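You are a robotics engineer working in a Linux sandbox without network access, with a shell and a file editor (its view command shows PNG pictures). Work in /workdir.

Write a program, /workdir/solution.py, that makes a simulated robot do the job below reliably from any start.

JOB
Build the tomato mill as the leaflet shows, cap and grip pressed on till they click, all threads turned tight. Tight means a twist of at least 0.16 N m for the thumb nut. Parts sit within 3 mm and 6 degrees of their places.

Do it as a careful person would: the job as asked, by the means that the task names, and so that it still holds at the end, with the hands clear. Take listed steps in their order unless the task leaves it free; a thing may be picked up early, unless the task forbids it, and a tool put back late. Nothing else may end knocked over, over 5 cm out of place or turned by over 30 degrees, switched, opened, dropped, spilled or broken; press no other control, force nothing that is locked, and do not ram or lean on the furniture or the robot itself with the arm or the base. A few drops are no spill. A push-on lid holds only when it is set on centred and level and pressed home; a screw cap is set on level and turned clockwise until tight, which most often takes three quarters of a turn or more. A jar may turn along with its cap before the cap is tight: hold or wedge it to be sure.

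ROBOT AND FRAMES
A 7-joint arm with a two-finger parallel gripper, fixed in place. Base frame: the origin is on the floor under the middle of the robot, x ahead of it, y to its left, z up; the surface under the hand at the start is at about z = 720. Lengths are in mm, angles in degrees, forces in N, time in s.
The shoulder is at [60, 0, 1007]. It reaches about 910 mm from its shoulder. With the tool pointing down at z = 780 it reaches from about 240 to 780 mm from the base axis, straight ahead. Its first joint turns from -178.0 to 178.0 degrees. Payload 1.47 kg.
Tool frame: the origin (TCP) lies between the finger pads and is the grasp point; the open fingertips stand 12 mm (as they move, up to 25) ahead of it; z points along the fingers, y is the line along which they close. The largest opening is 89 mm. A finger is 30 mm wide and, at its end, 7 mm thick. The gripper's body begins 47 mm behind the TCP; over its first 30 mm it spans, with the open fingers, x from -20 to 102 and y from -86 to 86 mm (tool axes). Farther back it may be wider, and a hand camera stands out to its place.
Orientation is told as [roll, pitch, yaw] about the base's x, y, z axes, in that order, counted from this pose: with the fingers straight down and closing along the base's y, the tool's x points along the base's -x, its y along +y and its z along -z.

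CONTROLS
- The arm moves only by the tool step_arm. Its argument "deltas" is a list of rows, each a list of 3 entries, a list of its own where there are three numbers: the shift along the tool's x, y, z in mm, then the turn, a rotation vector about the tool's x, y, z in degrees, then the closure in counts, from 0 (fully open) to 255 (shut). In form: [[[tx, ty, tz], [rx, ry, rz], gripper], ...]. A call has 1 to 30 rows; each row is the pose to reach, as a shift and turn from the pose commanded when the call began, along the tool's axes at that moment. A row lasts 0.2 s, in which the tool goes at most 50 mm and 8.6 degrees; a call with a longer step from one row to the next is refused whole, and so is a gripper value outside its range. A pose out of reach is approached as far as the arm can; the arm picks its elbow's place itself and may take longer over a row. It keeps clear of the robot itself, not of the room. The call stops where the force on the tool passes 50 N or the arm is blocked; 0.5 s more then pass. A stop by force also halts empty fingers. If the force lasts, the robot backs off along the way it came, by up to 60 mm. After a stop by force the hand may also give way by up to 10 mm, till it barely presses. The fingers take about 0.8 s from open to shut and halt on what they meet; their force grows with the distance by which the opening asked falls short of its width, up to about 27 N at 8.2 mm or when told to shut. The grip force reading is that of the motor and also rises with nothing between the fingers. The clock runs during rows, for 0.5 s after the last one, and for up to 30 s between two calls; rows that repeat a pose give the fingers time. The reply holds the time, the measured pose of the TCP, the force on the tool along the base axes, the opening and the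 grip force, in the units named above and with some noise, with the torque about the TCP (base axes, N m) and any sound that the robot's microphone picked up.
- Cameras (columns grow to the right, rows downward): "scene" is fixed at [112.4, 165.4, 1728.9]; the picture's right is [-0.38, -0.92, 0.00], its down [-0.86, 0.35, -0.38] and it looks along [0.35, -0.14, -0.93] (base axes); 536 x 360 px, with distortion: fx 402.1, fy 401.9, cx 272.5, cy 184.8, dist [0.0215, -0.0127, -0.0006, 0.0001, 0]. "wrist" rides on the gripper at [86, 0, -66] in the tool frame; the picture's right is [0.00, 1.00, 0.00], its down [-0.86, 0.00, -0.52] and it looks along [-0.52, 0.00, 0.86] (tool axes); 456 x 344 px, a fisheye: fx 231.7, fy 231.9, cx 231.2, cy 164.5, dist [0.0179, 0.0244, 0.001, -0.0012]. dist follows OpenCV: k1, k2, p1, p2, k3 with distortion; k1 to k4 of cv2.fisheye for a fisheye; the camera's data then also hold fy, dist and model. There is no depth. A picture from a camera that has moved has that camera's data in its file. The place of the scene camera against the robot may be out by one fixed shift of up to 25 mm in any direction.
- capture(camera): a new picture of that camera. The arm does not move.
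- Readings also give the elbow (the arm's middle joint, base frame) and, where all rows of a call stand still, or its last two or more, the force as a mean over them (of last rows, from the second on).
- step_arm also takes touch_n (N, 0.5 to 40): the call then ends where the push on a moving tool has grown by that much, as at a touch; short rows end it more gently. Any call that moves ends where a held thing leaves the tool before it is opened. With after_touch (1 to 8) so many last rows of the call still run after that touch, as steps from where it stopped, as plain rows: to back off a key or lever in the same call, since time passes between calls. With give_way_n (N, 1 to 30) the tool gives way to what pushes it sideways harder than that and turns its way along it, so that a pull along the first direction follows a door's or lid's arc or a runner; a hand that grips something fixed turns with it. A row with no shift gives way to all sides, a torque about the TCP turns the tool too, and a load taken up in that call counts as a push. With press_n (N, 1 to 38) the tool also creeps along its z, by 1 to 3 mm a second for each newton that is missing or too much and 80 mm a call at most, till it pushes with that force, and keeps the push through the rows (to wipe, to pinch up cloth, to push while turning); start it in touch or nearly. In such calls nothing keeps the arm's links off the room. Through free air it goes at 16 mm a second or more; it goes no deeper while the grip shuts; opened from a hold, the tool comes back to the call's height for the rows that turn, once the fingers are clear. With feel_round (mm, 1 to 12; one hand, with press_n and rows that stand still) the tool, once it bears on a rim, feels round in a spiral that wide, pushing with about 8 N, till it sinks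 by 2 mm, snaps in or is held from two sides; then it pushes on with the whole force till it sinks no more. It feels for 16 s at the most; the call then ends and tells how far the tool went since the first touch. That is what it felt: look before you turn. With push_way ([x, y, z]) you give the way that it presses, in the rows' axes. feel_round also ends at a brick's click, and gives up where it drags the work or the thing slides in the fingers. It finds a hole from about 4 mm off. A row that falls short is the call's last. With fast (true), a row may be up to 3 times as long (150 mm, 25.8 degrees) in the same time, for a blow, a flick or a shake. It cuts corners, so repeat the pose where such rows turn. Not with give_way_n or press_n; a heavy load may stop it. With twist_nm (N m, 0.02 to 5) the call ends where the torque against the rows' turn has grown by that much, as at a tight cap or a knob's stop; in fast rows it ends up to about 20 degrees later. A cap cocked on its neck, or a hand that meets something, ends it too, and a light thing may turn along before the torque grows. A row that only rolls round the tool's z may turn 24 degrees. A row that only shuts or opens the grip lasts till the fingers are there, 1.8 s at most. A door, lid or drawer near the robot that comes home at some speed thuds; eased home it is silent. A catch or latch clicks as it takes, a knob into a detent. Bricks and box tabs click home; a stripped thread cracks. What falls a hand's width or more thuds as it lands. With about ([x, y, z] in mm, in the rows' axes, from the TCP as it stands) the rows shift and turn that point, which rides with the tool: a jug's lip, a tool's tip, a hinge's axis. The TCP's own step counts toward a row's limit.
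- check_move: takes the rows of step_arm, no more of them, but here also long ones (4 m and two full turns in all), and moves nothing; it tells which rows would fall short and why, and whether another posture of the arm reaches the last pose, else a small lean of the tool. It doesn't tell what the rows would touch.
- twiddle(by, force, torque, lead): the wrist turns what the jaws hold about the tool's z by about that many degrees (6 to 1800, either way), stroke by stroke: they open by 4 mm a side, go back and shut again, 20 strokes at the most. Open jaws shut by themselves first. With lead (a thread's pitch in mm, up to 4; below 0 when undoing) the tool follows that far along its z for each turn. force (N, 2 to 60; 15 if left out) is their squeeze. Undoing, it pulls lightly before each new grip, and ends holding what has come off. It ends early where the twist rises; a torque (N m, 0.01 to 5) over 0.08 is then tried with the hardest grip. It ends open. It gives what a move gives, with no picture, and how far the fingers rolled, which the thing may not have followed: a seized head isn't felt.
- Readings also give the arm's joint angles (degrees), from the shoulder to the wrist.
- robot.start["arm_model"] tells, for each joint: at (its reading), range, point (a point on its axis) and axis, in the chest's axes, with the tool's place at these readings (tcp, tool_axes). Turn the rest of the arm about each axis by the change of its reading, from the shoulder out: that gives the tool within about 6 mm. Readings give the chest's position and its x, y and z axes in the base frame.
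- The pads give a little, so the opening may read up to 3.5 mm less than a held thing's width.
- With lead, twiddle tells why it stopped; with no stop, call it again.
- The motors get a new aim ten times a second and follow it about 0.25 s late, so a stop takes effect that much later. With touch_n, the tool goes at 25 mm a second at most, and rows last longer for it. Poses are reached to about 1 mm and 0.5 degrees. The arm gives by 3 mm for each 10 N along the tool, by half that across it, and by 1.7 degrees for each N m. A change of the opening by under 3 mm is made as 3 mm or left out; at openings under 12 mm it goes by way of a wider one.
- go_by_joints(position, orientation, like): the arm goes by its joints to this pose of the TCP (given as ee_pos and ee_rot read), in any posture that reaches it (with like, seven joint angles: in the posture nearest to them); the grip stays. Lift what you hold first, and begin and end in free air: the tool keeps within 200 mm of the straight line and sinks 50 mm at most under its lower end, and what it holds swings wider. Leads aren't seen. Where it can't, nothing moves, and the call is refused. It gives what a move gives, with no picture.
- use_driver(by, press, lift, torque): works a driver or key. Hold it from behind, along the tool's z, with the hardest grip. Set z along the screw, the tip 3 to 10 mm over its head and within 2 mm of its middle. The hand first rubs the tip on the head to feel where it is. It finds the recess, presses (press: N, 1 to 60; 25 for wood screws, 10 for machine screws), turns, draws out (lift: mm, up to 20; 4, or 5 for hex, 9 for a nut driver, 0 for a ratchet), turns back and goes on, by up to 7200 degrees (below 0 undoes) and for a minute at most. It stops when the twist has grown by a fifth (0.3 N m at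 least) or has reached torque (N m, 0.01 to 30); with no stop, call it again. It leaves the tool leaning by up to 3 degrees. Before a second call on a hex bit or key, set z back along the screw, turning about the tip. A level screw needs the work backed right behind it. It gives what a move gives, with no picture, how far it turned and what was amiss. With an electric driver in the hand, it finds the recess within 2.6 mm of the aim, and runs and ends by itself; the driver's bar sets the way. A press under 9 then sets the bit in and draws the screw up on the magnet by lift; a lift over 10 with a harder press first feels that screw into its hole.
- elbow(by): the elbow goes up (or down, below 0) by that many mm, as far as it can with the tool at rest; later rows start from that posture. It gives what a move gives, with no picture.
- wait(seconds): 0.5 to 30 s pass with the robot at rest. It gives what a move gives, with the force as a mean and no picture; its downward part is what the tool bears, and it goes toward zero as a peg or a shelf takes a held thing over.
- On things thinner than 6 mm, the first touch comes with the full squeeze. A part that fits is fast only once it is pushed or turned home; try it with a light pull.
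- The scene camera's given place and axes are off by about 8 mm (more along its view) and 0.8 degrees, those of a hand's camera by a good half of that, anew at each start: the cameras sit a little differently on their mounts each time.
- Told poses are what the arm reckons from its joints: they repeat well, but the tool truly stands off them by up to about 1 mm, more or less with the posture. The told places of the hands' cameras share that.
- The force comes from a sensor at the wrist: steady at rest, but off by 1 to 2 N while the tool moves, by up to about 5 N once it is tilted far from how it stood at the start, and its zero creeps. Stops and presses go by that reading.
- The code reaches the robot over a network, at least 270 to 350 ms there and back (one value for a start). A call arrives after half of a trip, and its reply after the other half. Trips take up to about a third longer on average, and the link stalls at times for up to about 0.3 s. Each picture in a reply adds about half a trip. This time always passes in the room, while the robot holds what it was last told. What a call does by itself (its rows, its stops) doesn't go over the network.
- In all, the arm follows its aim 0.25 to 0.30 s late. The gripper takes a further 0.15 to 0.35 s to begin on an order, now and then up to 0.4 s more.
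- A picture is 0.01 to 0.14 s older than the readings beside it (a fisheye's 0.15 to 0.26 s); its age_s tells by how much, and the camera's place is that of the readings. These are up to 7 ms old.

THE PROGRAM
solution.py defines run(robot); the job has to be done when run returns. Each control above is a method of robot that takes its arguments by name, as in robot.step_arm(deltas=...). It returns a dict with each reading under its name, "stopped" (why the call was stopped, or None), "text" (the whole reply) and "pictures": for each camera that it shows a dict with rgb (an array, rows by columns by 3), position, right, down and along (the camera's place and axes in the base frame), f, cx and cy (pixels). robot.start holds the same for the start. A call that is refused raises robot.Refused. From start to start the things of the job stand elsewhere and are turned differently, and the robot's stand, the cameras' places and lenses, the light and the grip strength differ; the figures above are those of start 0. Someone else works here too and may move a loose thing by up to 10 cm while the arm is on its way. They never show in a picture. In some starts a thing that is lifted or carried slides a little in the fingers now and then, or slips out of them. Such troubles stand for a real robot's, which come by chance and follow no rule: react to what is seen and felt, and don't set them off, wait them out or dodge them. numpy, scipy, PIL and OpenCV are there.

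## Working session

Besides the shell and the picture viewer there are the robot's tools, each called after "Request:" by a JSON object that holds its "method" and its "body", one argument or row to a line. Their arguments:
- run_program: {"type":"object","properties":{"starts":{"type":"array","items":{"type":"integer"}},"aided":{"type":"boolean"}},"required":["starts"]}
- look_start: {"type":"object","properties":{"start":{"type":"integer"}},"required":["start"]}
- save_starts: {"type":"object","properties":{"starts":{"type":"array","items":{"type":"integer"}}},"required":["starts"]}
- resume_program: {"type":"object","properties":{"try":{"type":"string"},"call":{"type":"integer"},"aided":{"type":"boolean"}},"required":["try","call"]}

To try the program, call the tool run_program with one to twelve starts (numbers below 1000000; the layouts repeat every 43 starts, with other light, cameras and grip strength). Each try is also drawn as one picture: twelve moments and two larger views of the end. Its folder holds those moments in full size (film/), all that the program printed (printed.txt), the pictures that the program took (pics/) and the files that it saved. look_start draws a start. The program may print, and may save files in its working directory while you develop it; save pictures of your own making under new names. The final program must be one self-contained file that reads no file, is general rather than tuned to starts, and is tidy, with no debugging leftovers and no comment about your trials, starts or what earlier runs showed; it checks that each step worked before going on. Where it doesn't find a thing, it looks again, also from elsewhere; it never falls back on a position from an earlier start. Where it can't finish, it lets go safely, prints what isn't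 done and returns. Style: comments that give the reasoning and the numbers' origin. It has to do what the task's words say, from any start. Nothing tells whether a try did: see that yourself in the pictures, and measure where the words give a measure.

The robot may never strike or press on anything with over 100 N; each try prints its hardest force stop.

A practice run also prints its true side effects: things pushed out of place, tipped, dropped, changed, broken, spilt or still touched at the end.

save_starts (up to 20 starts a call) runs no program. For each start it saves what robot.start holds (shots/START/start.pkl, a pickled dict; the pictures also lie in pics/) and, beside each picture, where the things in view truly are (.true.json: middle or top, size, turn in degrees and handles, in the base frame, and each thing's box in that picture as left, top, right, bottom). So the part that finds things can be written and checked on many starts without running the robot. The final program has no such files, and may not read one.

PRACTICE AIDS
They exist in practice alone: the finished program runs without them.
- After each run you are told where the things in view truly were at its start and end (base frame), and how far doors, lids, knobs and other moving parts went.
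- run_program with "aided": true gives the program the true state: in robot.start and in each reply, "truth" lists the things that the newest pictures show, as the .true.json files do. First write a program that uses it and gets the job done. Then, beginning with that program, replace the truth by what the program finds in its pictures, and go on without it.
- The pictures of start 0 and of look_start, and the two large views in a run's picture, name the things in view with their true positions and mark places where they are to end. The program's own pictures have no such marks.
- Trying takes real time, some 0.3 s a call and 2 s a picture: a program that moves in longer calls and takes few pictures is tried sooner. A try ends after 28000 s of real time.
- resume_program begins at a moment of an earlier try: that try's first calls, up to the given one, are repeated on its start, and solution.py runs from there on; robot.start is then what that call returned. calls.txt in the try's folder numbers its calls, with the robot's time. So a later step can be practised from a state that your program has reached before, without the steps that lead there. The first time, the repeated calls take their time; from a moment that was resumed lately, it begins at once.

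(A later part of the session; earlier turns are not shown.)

Request:
{"method": "run_program", "body": {
  "starts": [4,20,21,23,24,25,26,28,29,8,17,27],
  "aided": true
}}

```text
start 4: the program ran to its end; ended at 1619 s after 509 calls; force stops 0; side effects: none; picture: runs/031_start4/film.png
truly, at the start (base frame, mm): mill stand middle [439.0, 49.0, 808.0], turned 85.0 degrees; catch bowl middle [536.0, 261.0, 755.0], turned -91.0 degrees; red hopper middle [371.0, 328.0, 762.0], turned -91.0 degrees; sieve disc middle [547.0, 407.0, 741.0], turned -91.0 degrees; mill paddle middle [412.0, -335.0, 792.0], turned 155.0 degrees; press weight middle [522.0, -276.0, 738.0], turned 180.0 degrees; orange sleeve middle [513.0, -77.0, 729.0], turned 3.0 degrees; orange sleeve middle [345.0, -76.0, 729.0], turned 8.0 degrees; bridge bar middle [320.0, -240.0, 735.0], turned -90.0 degrees; flanged bush middle [506.0, -203.0, 740.0], turned -122.0 degrees; mill crank middle [395.0, -204.0, 747.0], turned 163.0 degrees; thumb nut middle [604.0, -174.0, 737.0], turned -62.0 degrees; thumb nut middle [536.0, -346.0, 737.0], turned 77.0 degrees; red cap middle [458.0, -248.0, 738.0], turned -77.0 degrees; wooden grip middle [440.0, -108.0, 741.0], turned -58.0 degrees; mill parts board middle [455.0, -240.0, 733.0], turned -90.0 degrees
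truly, at the end (base frame, mm): mill stand middle [439.0, 49.0, 808.0], turned 85.0 degrees; catch bowl middle [437.0, 49.0, 757.0], turned -39.0 degrees; red hopper middle [439.0, 49.0, 820.0], turned -95.0 degrees; sieve disc middle [440.0, 49.0, 802.0], turned -126.0 degrees; mill paddle middle [440.0, 49.0, 856.0], turned -92.0 degrees; press weight middle [440.0, 49.0, 836.0], turned -154.0 degrees; orange sleeve middle [431.0, -43.0, 863.0], turned -72.0 degrees; bridge bar middle [439.0, 49.0, 878.0], turned 85.0 degrees; flanged bush middle [439.0, 49.0, 884.0], turned -96.0 degrees; mill crank middle [437.0, 20.0, 911.0], turned -94.0 degrees; thumb nut middle [447.0, 141.0, 890.0], turned 177.0 degrees; thumb nut middle [430.0, -42.0, 890.0], turned -67.0 degrees; red cap middle [440.0, 49.0, 918.0], turned -31.0 degrees; wooden grip middle [435.0, -10.0, 922.0], turned 13.0 degrees; mill parts board middle [455.0, -240.0, 733.0], turned -90.0 degrees; mill leaflet middle [779.0, -174.0, 853.0], turned -93.0 degrees
The mill is built.

start 20: the program ran to its end; ended at 1520 s after 498 calls; force stops 0; side effects: none; picture: runs/031_start20/film.png
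truly, at the start (base frame, mm): mill stand middle [330.0, 394.0, 808.0], turned -43.0 degrees; catch bowl middle [299.0, 668.0, 752.0], turned -29.0 degrees; red hopper middle [51.0, 478.0, 762.0], turned -70.0 degrees; sieve disc middle [180.0, 778.0, 739.0], turned 49.0 degrees; mill paddle middle [559.0, 64.0, 792.0], turned -72.0 degrees; press weight middle [489.0, 166.0, 738.0], turned -166.0 degrees; orange sleeve middle [556.0, 186.0, 740.0], turned 13.0 degrees; orange sleeve middle [445.0, 196.0, 740.0], turned -133.0 degrees; bridge bar middle [326.0, 168.0, 735.0], turned 116.0 degrees; flanged bush middle [631.0, 148.0, 740.0], turned 151.0 degrees; mill crank middle [439.0, 62.0, 747.0], turned 44.0 degrees; thumb nut middle [536.0, 355.0, 737.0], turned -135.0 degrees; thumb nut middle [670.0, 175.0, 737.0], turned 143.0 degrees; red cap middle [556.0, 294.0, 738.0], turned 48.0 degrees; wooden grip middle [594.0, 266.0, 741.0], turned 4.0 degrees; hopper board middle [117.0, 598.0, 725.0], turned -45.0 degrees
truly, at the end (base frame, mm): mill stand middle [330.0, 394.0, 808.0], turned -43.0 degrees; red hopper middle [330.0, 394.0, 820.0], turned -43.0 degrees; sieve disc middle [330.0, 394.0, 802.0], turned -145.0 degrees; mill paddle middle [329.0, 394.0, 856.0], turned -40.0 degrees; press weight middle [329.0, 394.0, 836.0], turned -134.0 degrees; bridge bar middle [330.0, 394.0, 878.0], turned 137.0 degrees; flanged bush middle [329.0, 394.0, 884.0], turned -151.0 degrees; mill crank middle [351.0, 374.0, 911.0], turned -43.0 degrees; thumb nut middle [262.0, 456.0, 890.0], turned 83.0 degrees; thumb nut middle [397.0, 331.0, 890.0], turned 5.0 degrees; red cap middle [329.0, 394.0, 918.0], turned 72.0 degrees; wooden grip middle [373.0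, 354.0, 922.0], turned -122.0 degrees; mill parts board middle [527.0, 188.0, 733.0], turned -45.0 degrees; mill leaflet middle [624.0, 547.0, 853.0], turned -53.0 degrees
The mill is built.

start 21: the program ran to its end; ended at 1490 s after 497 calls; force stops 0; side effects: none; picture: runs/031_start21/film.png
truly, at the start (base frame, mm): mill stand middle [476.0, -48.0, 808.0], turned -89.0 degrees; catch bowl middle [552.0, 148.0, 755.0], turned 14.0 degrees; red hopper middle [378.0, 226.0, 762.0], turned -85.0 degrees; sieve disc middle [545.0, 320.0, 741.0], turned -85.0 degrees; mill paddle middle [420.0, -452.0, 792.0], turned 56.0 degrees; press weight middle [513.0, -313.0, 738.0], turned 6.0 degrees; orange sleeve middle [559.0, -375.0, 740.0], turned 46.0 degrees; orange sleeve middle [567.0, -246.0, 740.0], turned 55.0 degrees; bridge bar middle [317.0, -362.0, 735.0], turned -93.0 degrees; flanged bush middle [436.0, -333.0, 740.0], turned -116.0 degrees; mill crank middle [384.0, -220.0, 747.0], turned -69.0 degrees; thumb nut middle [483.0, -207.0, 737.0], turned -162.0 degrees; thumb nut middle [580.0, -450.0, 737.0], turned 180.0 degrees; red cap middle [525.0, -414.0, 738.0], turned -103.0 degrees; wooden grip middle [599.0, -306.0, 741.0], turned -170.0 degrees; mill parts board middle [455.0, -340.0, 733.0], turned -90.0 degrees
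truly, at the end (base frame, mm): mill stand middle [476.0, -48.0, 808.0], turned -89.0 degrees; catch bowl middle [476.0, -49.0, 757.0], turned 51.0 degrees; red hopper middle [477.0, -48.0, 820.0], turned -89.0 degrees; sieve disc middle [478.0, -48.0, 802.0], turned -129.0 degrees; mill paddle middle [478.0, -48.0, 856.0], turned 89.0 degrees; press weight middle [478.0, -49.0, 836.0], turned 13.0 degrees; bridge bar middle [477.0, -48.0, 878.0], turned -89.0 degrees; flanged bush middle [477.0, -49.0, 884.0], turned -89.0 degrees; mill crank middle [477.0, -19.0, 911.0], turned 92.0 degrees; thumb nut middle [475.0, 44.0, 890.0], turned 61.0 degrees; thumb nut middle [478.0, -140.0, 890.0], turned 40.0 degrees; red cap middle [478.0, -48.0, 918.0], turned -81.0 degrees; wooden grip middle [476.0, 11.0, 922.0], turned 162.0 degrees; hopper board middle [452.0, 232.0, 725.0], turned -85.0 degrees; mill leaflet middle [775.0, -216.0, 853.0], turned -87.0 degrees
The mill is built.

start 23: the program ran to its end; ended at 1708 s after 567 calls; force stops 0; side effects: none; picture: runs/031_start23/film.png
truly, at the start (base frame, mm): mill stand middle [485.0, 0.0, 808.0], turned -90.0 degrees; catch bowl middle [544.0, 199.0, 755.0], turned 101.0 degrees; red hopper middle [395.0, 294.0, 762.0], turned -90.0 degrees; sieve disc middle [571.0, 372.0, 741.0], turned -90.0 degrees; mill paddle middle [382.0, -396.0, 792.0], turned 34.0 degrees; press weight middle [572.0, -225.0, 738.0], turned 163.0 degrees; orange sleeve middle [415.0, -150.0, 730.0], turned 168.0 degrees; orange sleeve middle [517.0, -280.0, 740.0], turned 178.0 degrees; bridge bar middle [296.0, -294.0, 735.0], turned -91.0 degrees; flanged bush middle [508.0, -354.0, 740.0],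 turned -67.0 degrees; mill crank middle [386.0, -260.0, 747.0], turned -39.0 degrees; thumb nut middle [484.0, -152.0, 731.0], turned -93.0 degrees; thumb nut middle [566.0, -369.0, 737.0], turned 22.0 degrees; red cap middle [380.0, -189.0, 738.0], turned -54.0 degrees; wooden grip middle [429.0, -198.0, 741.0], turned 140.0 degrees; mill parts board middle [431.0, -297.0, 733.0], turned -91.0 degrees
truly, at the end (base frame, mm): mill stand middle [485.0, 0.0, 808.0], turned -90.0 degrees; red hopper middle [485.0, 0.0, 820.0], turned -90.0 degrees; sieve disc middle [486.0, 1.0, 802.0], turned -120.0 degrees; mill paddle middle [486.0, 1.0, 856.0], turned -88.0 degrees; press weight middle [485.0, 1.0, 836.0], turned -149.0 degrees; bridge bar middle [486.0, 0.0, 878.0], turned 90.0 degrees; flanged bush middle [485.0, 1.0, 884.0], turned -18.0 degrees; mill crank middle [485.0, -29.0, 911.0], turned -90.0 degrees; thumb nut middle [485.0, 92.0, 890.0], turned 98.0 degrees; thumb nut middle [485.0, -92.0, 890.0], turned -126.0 degrees; red cap middle [486.0, 1.0, 918.0], turned -29.0 degrees; wooden grip middle [485.0, -58.0, 922.0], turned -48.0 degrees; mill leaflet middle [765.0, -151.0, 853.0], turned -91.0 degrees; mill parts board middle [431.0, -297.0, 733.0], turned -91.0 degrees
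The mill is built.

start 24: the program ran to its end; ended at 1628 s after 548 calls; force stops 0; side effects: none; picture: runs/031_start24/film.png
truly, at the start (base frame, mm): mill stand middle [337.0, 450.0, 808.0], turned -43.0 degrees; catch bowl middle [287.0, 735.0, 752.0], turned 10.0 degrees; red hopper middle [52.0, 530.0, 762.0], turned -24.0 degrees; sieve disc middle [96.0, 749.0, 741.0], turned 47.0 degrees; mill paddle middle [617.0, 190.0, 793.0], turned -21.0 degrees; press weight middle [383.0, 266.0, 738.0], turned -105.0 degrees; orange sleeve middle [658.0, 336.0, 740.0], turned -52.0 degrees; orange sleeve middle [573.0, 405.0, 740.0], turned -59.0 degrees; bridge bar middle [459.0, 125.0, 735.0], turned 157.0 degrees; flanged bush middle [485.0, 383.0, 740.0], turned 47.0 degrees; mill crank middle [501.0, 260.0, 747.0], turned 177.0 degrees; thumb nut middle [511.0, 449.0, 730.0], turned -174.0 degrees; thumb nut middle [693.0, 269.0, 737.0], turned -135.0 degrees; red cap middle [467.0, 338.0, 738.0], turned 114.0 degrees; wooden grip middle [573.0, 301.0, 741.0], turned 99.0 degrees; mill parts board middle [527.0, 258.0, 733.0], turned -45.0 degrees
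truly, at the end (base frame, mm): mill stand middle [337.0, 450.0, 808.0], turned -43.0 degrees; catch bowl middle [338.0, 451.0, 757.0], turned 134.0 degrees; red hopper middle [337.0, 450.0, 820.0], turned -43.0 degrees; sieve disc middle [336.0, 450.0, 802.0], turned 19.0 degrees; mill paddle middle [336.0, 450.0, 856.0], turned -41.0 degrees; press weight middle [336.0, 450.0, 836.0], turned -81.0 degrees; bridge bar middle [337.0, 449.0, 878.0], turned -43.0 degrees; flanged bush middle [336.0, 449.0, 884.0], turned 98.0 degrees; mill crank middle [358.0, 430.0, 912.0], turned -43.0 degrees; thumb nut middle [269.0, 512.0, 890.0], turned 118.0 degrees; thumb nut middle [405.0, 388.0, 890.0], turned 108.0 degrees; red cap middle [336.0, 450.0, 918.0], turned 145.0 degrees; wooden grip middle [379.0, 410.0, 922.0], turned -158.0 degrees; mill parts board middle [527.0, 258.0, 733.0], turned -45.0 degrees; mill leaflet middle [720.0, 507.0, 853.0], turned -56.0 degrees
The mill is built.

start 25: the program ran to its end; ended at 1672 s after 528 calls; force stops 0; side effects: none; picture: runs/031_start25/film.png
truly, at the start (base frame, mm): mill stand middle [383.0, 447.0, 808.0], turned -49.0 degrees; catch bowl middle [262.0, 601.0, 755.0], turned -142.0 degrees; red hopper middle [76.0, 500.0, 762.0], turned 116.0 degrees; sieve disc middle [163.0, 751.0, 741.0], turned -45.0 degrees; mill paddle middle [622.0, 170.0, 792.0], turned -45.0 degrees; press weight middle [523.0, 255.0, 738.0], turned 86.0 degrees; orange sleeve middle [724.0, 255.0, 740.0], turned -40.0 degrees; orange sleeve middle [600.0, 296.0, 740.0], turned -107.0 degrees; bridge bar middle [467.0, 127.0, 735.0], turned -45.0 degrees; flanged bush middle [532.0, 144.0, 740.0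], turned -142.0 degrees; mill crank middle [651.0, 252.0, 747.0], turned 138.0 degrees; thumb nut middle [571.0, 390.0, 737.0], turned -135.0 degrees; thumb nut middle [621.0, 345.0, 737.0], turned -146.0 degrees; red cap middle [565.0, 105.0, 738.0], turned 5.0 degrees; wooden grip middle [510.0, 179.0, 741.0], turned -66.0 degrees; hopper board middle [148.0, 624.0, 725.0], turned -45.0 degrees
truly, at the end (base frame, mm): mill stand middle [383.0, 447.0, 808.0], turned -49.0 degrees; catch bowl middle [383.0, 447.0, 757.0], turned -135.0 degrees; red hopper middle [383.0, 447.0, 820.0], turned -49.0 degrees; sieve disc middle [384.0, 448.0, 802.0], turned 129.0 degrees; mill paddle middle [384.0, 448.0, 856.0], turned -47.0 degrees; press weight middle [384.0, 448.0, 836.0], turned 77.0 degrees; bridge bar middle [383.0, 447.0, 878.0], turned 131.0 degrees; flanged bush middle [384.0, 448.0, 884.0], turned -13.0 degrees; mill crank middle [403.0, 425.0, 911.0], turned -50.0 degrees; thumb nut middle [323.0, 516.0, 890.0], turned 74.0 degrees; thumb nut middle [443.0, 377.0, 890.0], turned 54.0 degrees; red cap middle [384.0, 448.0, 918.0], turned 50.0 degrees; wooden grip middle [422.0, 403.0, 922.0], turned -41.0 degrees; mill leaflet middle [711.0, 497.0, 853.0], turned -41.0 degrees; mill parts board middle [562.0, 223.0, 733.0], turned -45.0 degrees
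The mill is built.

start 26: the program ran to its end; ended at 1623 s after 510 calls; force stops 0; side effects: none; picture: runs/031_start26/film.png
truly, at the start (base frame, mm): mill stand middle [542.0, 342.0, 808.0], turned -42.0 degrees; catch bowl middle [435.0, 533.0, 755.0], turned -42.0 degrees; red hopper middle [264.0, 438.0, 762.0], turned 42.0 degrees; sieve disc middle [333.0, 638.0, 741.0], turned -42.0 degrees; mill paddle middle [772.0, 5.0, 792.0], turned 151.0 degrees; press weight middle [885.0, 126.0, 738.0], turned 175.0 degrees; orange sleeve middle [688.0, 235.0, 740.0], turned -82.0 degrees; orange sleeve middle [776.0, 247.0, 740.0], turned -44.0 degrees; bridge bar middle [638.0, 19.0, 735.0], turned -44.0 degrees; flanged bush middle [690.0, 59.0, 740.0], turned 11.0 degrees; mill crank middle [742.0, 157.0, 747.0], turned 64.0 degrees; thumb nut middle [722.0, 275.0, 737.0], turned -52.0 degrees; thumb nut middle [578.0, 148.0, 737.0], turned 110.0 degrees; red cap middle [707.0, 191.0, 738.0], turned 118.0 degrees; wooden grip middle [545.0, 136.0, 736.0], turned 92.0 degrees; hopper board middle [326.0, 510.0, 725.0], turned -42.0 degrees
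truly, at the end (base frame, mm): mill stand middle [542.0, 342.0, 808.0], turned -42.0 degrees; catch bowl middle [544.0, 342.0, 757.0], turned -117.0 degrees; red hopper middle [542.0, 342.0, 820.0], turned -42.0 degrees; sieve disc middle [543.0, 343.0, 802.0], turned -69.0 degrees; mill paddle middle [542.0, 343.0, 856.0], turned 140.0 degrees; press weight middle [543.0, 343.0, 836.0], turned -16.0 degrees; bridge bar middle [542.0, 343.0, 878.0], turned -42.0 degrees; flanged bush middle [542.0, 343.0, 884.0], turned 35.0 degrees; mill crank middle [519.0, 362.0, 911.0], turned 140.0 degrees; thumb nut middle [474.0, 404.0, 890.0], turned 163.0 degrees; thumb nut middle [610.0, 280.0, 890.0], turned -59.0 degrees; red cap middle [542.0, 344.0, 919.0], turned 139.0 degrees; wooden grip middle [497.0, 382.0, 921.0], turned -33.0 degrees; hopper board middle [326.0, 510.0, 725.0], turned -42.0 degrees
The mill is built.

start 28: the program ran to its end; ended at 1487 s after 479 calls; force stops 0; side effects: none; picture: runs/031_start28/film.png
truly, at the start (base frame, mm): mill stand middle [399.0, 482.0, 808.0], turned -176.0 degrees; catch bowl middle [298.0, 685.0, 755.0], turned -45.0 degrees; red hopper middle [134.0, 615.0, 762.0], turned -45.0 degrees; sieve disc middle [201.0, 796.0, 741.0], turned -45.0 degrees; mill paddle middle [666.0, 175.0, 792.0], turned -48.0 degrees; press weight middle [621.0, 277.0, 738.0], turned -48.0 degrees; orange sleeve middle [599.0, 346.0, 740.0], turned 132.0 degrees; orange sleeve middle [661.0, 349.0, 740.0], turned -43.0 degrees; bridge bar middle [567.0, 81.0, 735.0], turned -61.0 degrees; flanged bush middle [704.0, 251.0, 740.0], turned 157.0 degrees; mill crank middle [553.0, 203.0, 747.0],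 turned -48.0 degrees; thumb nut middle [595.0, 417.0, 730.0], turned -133.0 degrees; thumb nut middle [486.0, 194.0, 737.0], turned -143.0 degrees; red cap middle [457.0, 271.0, 738.0], turned -38.0 degrees; wooden grip middle [747.0, 289.0, 741.0], turned -85.0 degrees; hopper board middle [187.0, 668.0, 725.0], turned -45.0 degrees
truly, at the end (base frame, mm): mill stand middle [399.0, 482.0, 808.0], turned -176.0 degrees; catch bowl middle [399.0, 483.0, 757.0], turned -71.0 degrees; red hopper middle [399.0, 482.0, 820.0], turned 5.0 degrees; sieve disc middle [400.0, 483.0, 802.0], turned -57.0 degrees; mill paddle middle [400.0, 483.0, 856.0], turned -177.0 degrees; press weight middle [400.0, 482.0, 836.0], turned -14.0 degrees; bridge bar middle [399.0, 483.0, 878.0], turned 4.0 degrees; flanged bush middle [400.0, 482.0, 884.0], turned -158.0 degrees; mill crank middle [371.0, 480.0, 912.0], turned -175.0 degrees; thumb nut middle [490.0, 489.0, 890.0], turned 148.0 degrees; thumb nut middle [307.0, 475.0, 890.0], turned 84.0 degrees; red cap middle [400.0, 483.0, 918.0], turned -24.0 degrees; wooden grip middle [341.0, 477.0, 922.0], turned 16.0 degrees; hopper board middle [187.0, 668.0, 725.0], turned -45.0 degrees
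The mill is built.

start 29: the program ran to its end; ended at 1546 s after 496 calls; force stops 0; side effects: none; picture: runs/031_start29/film.png
truly, at the start (base frame, mm): mill stand middle [452.0, 17.0, 808.0], turned -178.0 degrees; catch bowl middle [559.0, 189.0, 755.0], turned -138.0 degrees; red hopper middle [325.0, 266.0, 762.0], turned 91.0 degrees; sieve disc middle [538.0, 342.0, 741.0], turned -97.0 degrees; mill paddle middle [456.0, -396.0, 792.0], turned -61.0 degrees; press weight middle [294.0, -373.0, 738.0], turned 69.0 degrees; orange sleeve middle [598.0, -316.0, 740.0], turned 23.0 degrees; orange sleeve middle [462.0, -168.0, 740.0], turned 145.0 degrees; bridge bar middle [312.0, -198.0, 735.0], turned 105.0 degrees; flanged bush middle [558.0, -395.0, 740.0], turned -50.0 degrees; mill crank middle [396.0, -269.0, 747.0], turned -92.0 degrees; thumb nut middle [464.0, -212.0, 737.0], turned -180.0 degrees; thumb nut middle [583.0, -203.0, 737.0], turned -20.0 degrees; red cap middle [520.0, -168.0, 738.0], turned 50.0 degrees; wooden grip middle [516.0, -228.0, 741.0], turned 141.0 degrees; mill parts board middle [456.0, -287.0, 733.0], turned -92.0 degrees
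truly, at the end (base frame, mm): mill stand middle [452.0, 17.0, 808.0], turned -178.0 degrees; catch bowl middle [451.0, 18.0, 757.0], turned -165.0 degrees; red hopper middle [452.0, 16.0, 820.0], turned 2.0 degrees; sieve disc middle [453.0, 16.0, 802.0], turned -95.0 degrees; mill paddle middle [453.0, 16.0, 856.0], turned 179.0 degrees; press weight middle [453.0, 16.0, 836.0], turned -71.0 degrees; bridge bar middle [452.0, 17.0, 878.0], turned -178.0 degrees; flanged bush middle [453.0, 16.0, 884.0], turned 2.0 degrees; mill crank middle [423.0, 15.0, 912.0], turned -178.0 degrees; thumb nut middle [360.0, 14.0, 890.0], turned 40.0 degrees; thumb nut middle [544.0, 20.0, 890.0], turned -174.0 degrees; red cap middle [453.0, 16.0, 918.0], turned 75.0 degrees; wooden grip middle [394.0, 14.0, 922.0], turned 157.0 degrees; hopper board middle [438.0, 267.0, 725.0], turned -85.0 degrees; mill parts board middle [456.0, -287.0, 733.0], turned -92.0 degrees
The mill is built.

start 8: the program ran to its end; ended at 1545 s after 510 calls; force stops 0; side effects: none; picture: runs/031_start8/film.png
truly, at the start (base frame, mm): mill stand middle [269.0, 414.0, 808.0], turned -48.0 degrees; catch bowl middle [213.0, 694.0, 755.0], turned 137.0 degrees; red hopper middle [44.0, 532.0, 762.0], turned -166.0 degrees; sieve disc middle [95.0, 760.0, 741.0], turned -45.0 degrees; mill paddle middle [551.0, 170.0, 792.0], turned -45.0 degrees; press weight middle [447.0, 192.0, 738.0], turned -111.0 degrees; orange sleeve middle [511.0, 414.0, 740.0], turned 103.0 degrees; orange sleeve middle [491.0, 128.0, 740.0], turned -147.0 degrees; bridge bar middle [329.0, 154.0, 734.0], turned -53.0 degrees; flanged bush middle [625.0, 200.0, 740.0], turned 110.0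 degrees; mill crank middle [358.0, 295.0, 737.0], turned -132.0 degrees; thumb nut middle [465.0, 330.0, 737.0], turned -95.0 degrees; thumb nut middle [583.0, 254.0, 737.0], turned 44.0 degrees; red cap middle [424.0, 296.0, 738.0], turned 64.0 degrees; wooden grip middle [514.0, 85.0, 741.0], turned -90.0 degrees; hopper board middle [81.0, 633.0, 725.0], turned -45.0 degrees
truly, at the end (base frame, mm): mill stand middle [269.0, 414.0, 808.0], turned -48.0 degrees; catch bowl middle [268.0, 413.0, 757.0], turned -176.0 degrees; red hopper middle [270.0, 414.0, 820.0], turned 131.0 degrees; sieve disc middle [271.0, 414.0, 802.0], turned 55.0 degrees; mill paddle middle [270.0, 414.0, 856.0], turned -46.0 degrees; press weight middle [271.0, 414.0, 836.0], turned -75.0 degrees; orange sleeve middle [331.0, 345.0, 863.0], turned -140.0 degrees; bridge bar middle [270.0, 414.0, 878.0], turned 131.0 degrees; flanged bush middle [270.0, 414.0, 884.0], turned 165.0 degrees; mill crank middle [290.0, 392.0, 911.0], turned -48.0 degrees; thumb nut middle [208.0, 483.0, 890.0], turned 126.0 degrees; thumb nut middle [330.0, 345.0, 890.0], turned -91.0 degrees; red cap middle [271.0, 414.0, 918.0], turned 94.0 degrees; wooden grip middle [310.0, 370.0, 922.0], turned 32.0 degrees; mill parts board middle [491.0, 223.0, 733.0], turned -45.0 degrees; mill leaflet middle [658.0, 488.0, 853.0], turned -42.0 degrees
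The mill is built.

start 17: the program ran to its end; ended at 1602 s after 537 calls; force stops 0; side effects: none; picture: runs/031_start17/film.png
truly, at the start (base frame, mm): mill stand middle [448.0, -54.0, 808.0], turned 89.0 degrees; catch bowl middle [628.0, 160.0, 753.0], turned 82.0 degrees; red hopper middle [338.0, 202.0, 762.0], turned -100.0 degrees; sieve disc middle [555.0, 320.0, 741.0], turned -90.0 degrees; mill paddle middle [460.0, -420.0, 792.0], turned -90.0 degrees; press weight middle [495.0, -315.0, 738.0], turned -90.0 degrees; orange sleeve middle [537.0, -384.0, 740.0], turned 161.0 degrees; orange sleeve middle [521.0, -218.0, 740.0], turned -38.0 degrees; bridge bar middle [310.0, -239.0, 735.0], turned 105.0 degrees; flanged bush middle [580.0, -337.0, 740.0], turned -90.0 degrees; mill crank middle [395.0, -324.0, 747.0], turned -90.0 degrees; thumb nut middle [440.0, -302.0, 737.0], turned -24.0 degrees; thumb nut middle [547.0, -452.0, 737.0], turned -143.0 degrees; red cap middle [462.0, -214.0, 738.0], turned 127.0 degrees; wooden grip middle [377.0, -427.0, 741.0], turned -139.0 degrees; hopper board middle [455.0, 240.0, 725.0], turned -90.0 degrees
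truly, at the end (base frame, mm): mill stand middle [448.0, -54.0, 808.0], turned 89.0 degrees; catch bowl middle [447.0, -54.0, 757.0], turned 145.0 degrees; red hopper middle [449.0, -54.0, 820.0], turned -91.0 degrees; sieve disc middle [450.0, -55.0, 802.0], turned -120.0 degrees; mill paddle middle [449.0, -55.0, 856.0], turned 86.0 degrees; press weight middle [449.0, -55.0, 836.0], turned -44.0 degrees; bridge bar middle [448.0, -54.0, 878.0], turned 89.0 degrees; flanged bush middle [449.0, -55.0, 884.0], turned -64.0 degrees; mill crank middle [450.0, -25.0, 911.0], turned 89.0 degrees; thumb nut middle [447.0, -146.0, 890.0], turned 125.0 degrees; thumb nut middle [450.0, 38.0, 890.0], turned 41.0 degrees; red cap middle [449.0, -55.0, 918.0], turned 121.0 degrees; wooden grip middle [450.0, 4.0, 922.0], turned 86.0 degrees; hopper board middle [455.0, 240.0, 725.0], turned -90.0 degrees
The mill is built.

start 27: the program ran to its end; ended at 1506 s after 485 calls; force stops 0; side effects: none; picture: runs/031_start27/film.png
truly, at the start (base frame, mm): mill stand middle [463.0, 58.0, 808.0], turned -91.0 degrees; catch bowl middle [548.0, 273.0, 755.0], turned -130.0 degrees; red hopper middle [377.0, 340.0, 762.0], turned -92.0 degrees; sieve disc middle [554.0, 414.0, 741.0], turned -92.0 degrees; mill paddle middle [397.0, -329.0, 792.0], turned 97.0 degrees; press weight middle [602.0, -100.0, 736.0], turned 7.0 degrees; orange sleeve middle [533.0, -285.0, 740.0], turned -39.0 degrees; orange sleeve middle [385.0, -93.0, 730.0], turned -60.0 degrees; bridge bar middle [297.0, -155.0, 735.0], turned -109.0 degrees; flanged bush middle [579.0, -253.0, 740.0], turned -1.0 degrees; mill crank middle [395.0, -224.0, 747.0], turned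 -90.0 degrees; thumb nut middle [577.0, -158.0, 737.0], turned 86.0 degrees; thumb nut middle [580.0, -350.0, 737.0], turned 180.0 degrees; red cap middle [475.0, -318.0, 738.0], turned 76.0 degrees; wooden grip middle [578.0, -212.0, 741.0], turned 108.0 degrees; mill parts board middle [455.0, -240.0, 733.0], turned -90.0 degrees
truly, at the end (base frame, mm): mill stand middle [463.0, 58.0, 808.0], turned -91.0 degrees; red hopper middle [463.0, 57.0, 820.0], turned -91.0 degrees; sieve disc middle [464.0, 58.0, 802.0], turned -123.0 degrees; mill paddle middle [464.0, 58.0, 856.0], turned -88.0 degrees; press weight middle [463.0, 58.0, 836.0], turned 26.0 degrees; bridge bar middle [464.0, 58.0, 878.0], turned 89.0 degrees; flanged bush middle [463.0, 58.0, 884.0], turned 89.0 degrees; mill crank middle [463.0, 28.0, 911.0], turned -91.0 degrees; thumb nut middle [462.0, -34.0, 890.0], turned -43.0 degrees; thumb nut middle [465.0, 150.0, 890.0], turned 55.0 degrees; red cap middle [464.0, 58.0, 918.0], turned 93.0 degrees; wooden grip middle [463.0, -1.0, 922.0], turned 177.0 degrees; mill parts board middle [458.0, -234.0, 733.0], turned -89.0 degrees; mill leaflet middle [804.0, -137.0, 853.0], turned -85.0 degrees
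The mill is built.
```

```bash
cd /workdir; ls; ls dev dev/src
```

```text
dev
pics
runs
shots
solution.py
start0
v
dev:
a1.py
a2.py
a3.py
a4.py
a5.py
base0.py
c1.py
c2.py
c3.py
cache_0.pkl
cache_10.pkl
cache_14.pkl
cache_15.pkl
cache_19.pkl
cache_2.pkl
cache_22.pkl
cache_26.pkl
cache_27.pkl
cache_33.pkl
cache_36.pkl
cache_38.pkl
cache_39.pkl
cache_4.pkl
cache_5.pkl
common.py
d1.py
d2.py
d3.py
d4.py
d5.py
d6.py
dbg.py
dry.py
e1.py
e2.py
ed.py
ex1.txt
ex2.txt
g1.py
g2.py
g3.py
g4.py
hooks.py
keep.pkl
l1.py
l2.py
l3.py
m1.pkl
m1.py
m2.py
m3.py
meas.py
mk.py
mkst.py
o1.txt
o2.txt
p1.py
p2.py
p3.py
p4.py
q1.py
q2.py
r1.py
r2.py
r3.py
s1.py
shapes0.py
src
src_v1
src_v28
st1.py
st2.py
t1.py
t2.py
t3.py
t4.py
t5.py
t6.py
t7.py
v1.py
v2.py
v3.py
v4.py
v5.py
viz.py
x.py
x0.py
xx.py

dev/src:
10_geom.py
20_solids.py
30_parts.py
40_hand.py
50_view.py
60_grasp.py
70_work.py
75_hands.py
80_build.py
```

```bash
cd /workdir/dev; python s1.py 031 2>&1 | cut -c1-220 | head -150
```

```text
031_start4 #183 set_down tilt 25; #233 set_down tilt 25; #477 swing 45.0; #502 swing -40.7; FINISHED call 507 t 1612 crank   yaw -94.6   true  yaw -94 | || The mill is built.
031_start8 #26 the bowl has been moved; #366 set_down tilt 0; #475 swing 45.0; #503 swing -45.4; FINISHED call 508 t 1538 crank   yaw -48.7   true  yaw -48 | || The mill is built.
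031_start17 #274 (SLIPw the measured one; #284 the fingers met something on their way to the nut; #294 the fingers met something on their way to the nut; #355 the nut has turned in the hand; #362 set_down tilt 25; #503 s
031_start20 #398 the fingers did not close on the grip; #418 the grip has turned in the hand; #425 set_down tilt 15; #463 swing 45.0; #491 swing -43.4; FINISHED call 496 t 1514 crank   yaw -42.7   true  yaw -43 | || The 
031_start21 #34 (SLIPw the measured one; #307 set_down tilt 0; #425 set_down tilt 0; #463 swing -45.0; #490 swing 45.8; FINISHED call 495 t 1484 crank   yaw 91.6   true  yaw 92 | p || The mill is built.
031_start23 #50 the fingers did not close on the hopper; #50 Traceback; #375 set_down tilt 0; #489 set_down tilt 0; #532 swing 45.0; #560 swing -44.1; FINISHED call 565 t 1700 crank   yaw -90.0   true  yaw -90 | || The m
031_start24 #86 the fingers did not close on the sieve; #346 set_down tilt 0; #461 the grip has turned in the hand; #468 set_down tilt 15; #513 swing 45.0; #541 swing -42.4; FINISHED call 546 t 1621 crank   yaw -42.8   t
031_start25 #43 Traceback; #107   REF; #494 swing 45.0; #520 swing -42.6; FINISHED call 525 t 1666 crank   yaw -49.7   true  yaw -50 | || The mill is built.
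031_start26 #143   REF; #436 set_down tilt 0; #474 swing -45.0; #502 swing 44.6; FINISHED call 507 t 1616 crank   yaw 139.6   true  yaw 140 | || The mill is built.
031_start27 #412 set_down tilt 0; #450 swing 45.0; #478 swing -43.4; FINISHED call 483 t 1500 crank   yaw -90.7   true  yaw -91 | || The mill is built.
031_start28 #314 set_down tilt 0; #444 swing -45.0; #472 swing 44.2; FINISHED call 477 t 1480 crank   yaw -174.0   true  yaw -175 || The mill is built.
031_start29 #56 (r5: SLIP; #412   REF; #423 set_down tilt 0; #464 swing -45.0; #488 swing 44.4; FINISHED call 493 t 1540 crank   yaw -178.4   true  yaw -178 || The mill is built.
```

```bash
cd /workdir/runs; ls | tail -30; ls 031_start26; cat 031_start26/printed.txt | tail -30
```

```text
028_start3
028_start39
028_start6
028_start8
029_start16
029_start27
030_start16
030_start20
030_start21
030_start23
030_start24
030_start25
030_start26
030_start27
030_start28
030_start29
030_start30
030_start4
031_start17
031_start20
031_start21
031_start23
031_start24
031_start25
031_start26
031_start27
031_start28
031_start29
031_start4
031_start8
calls.txt
dump.pkl
film
film.png
log.txt
pics
printed.txt
solution.py
The mill is built.
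```

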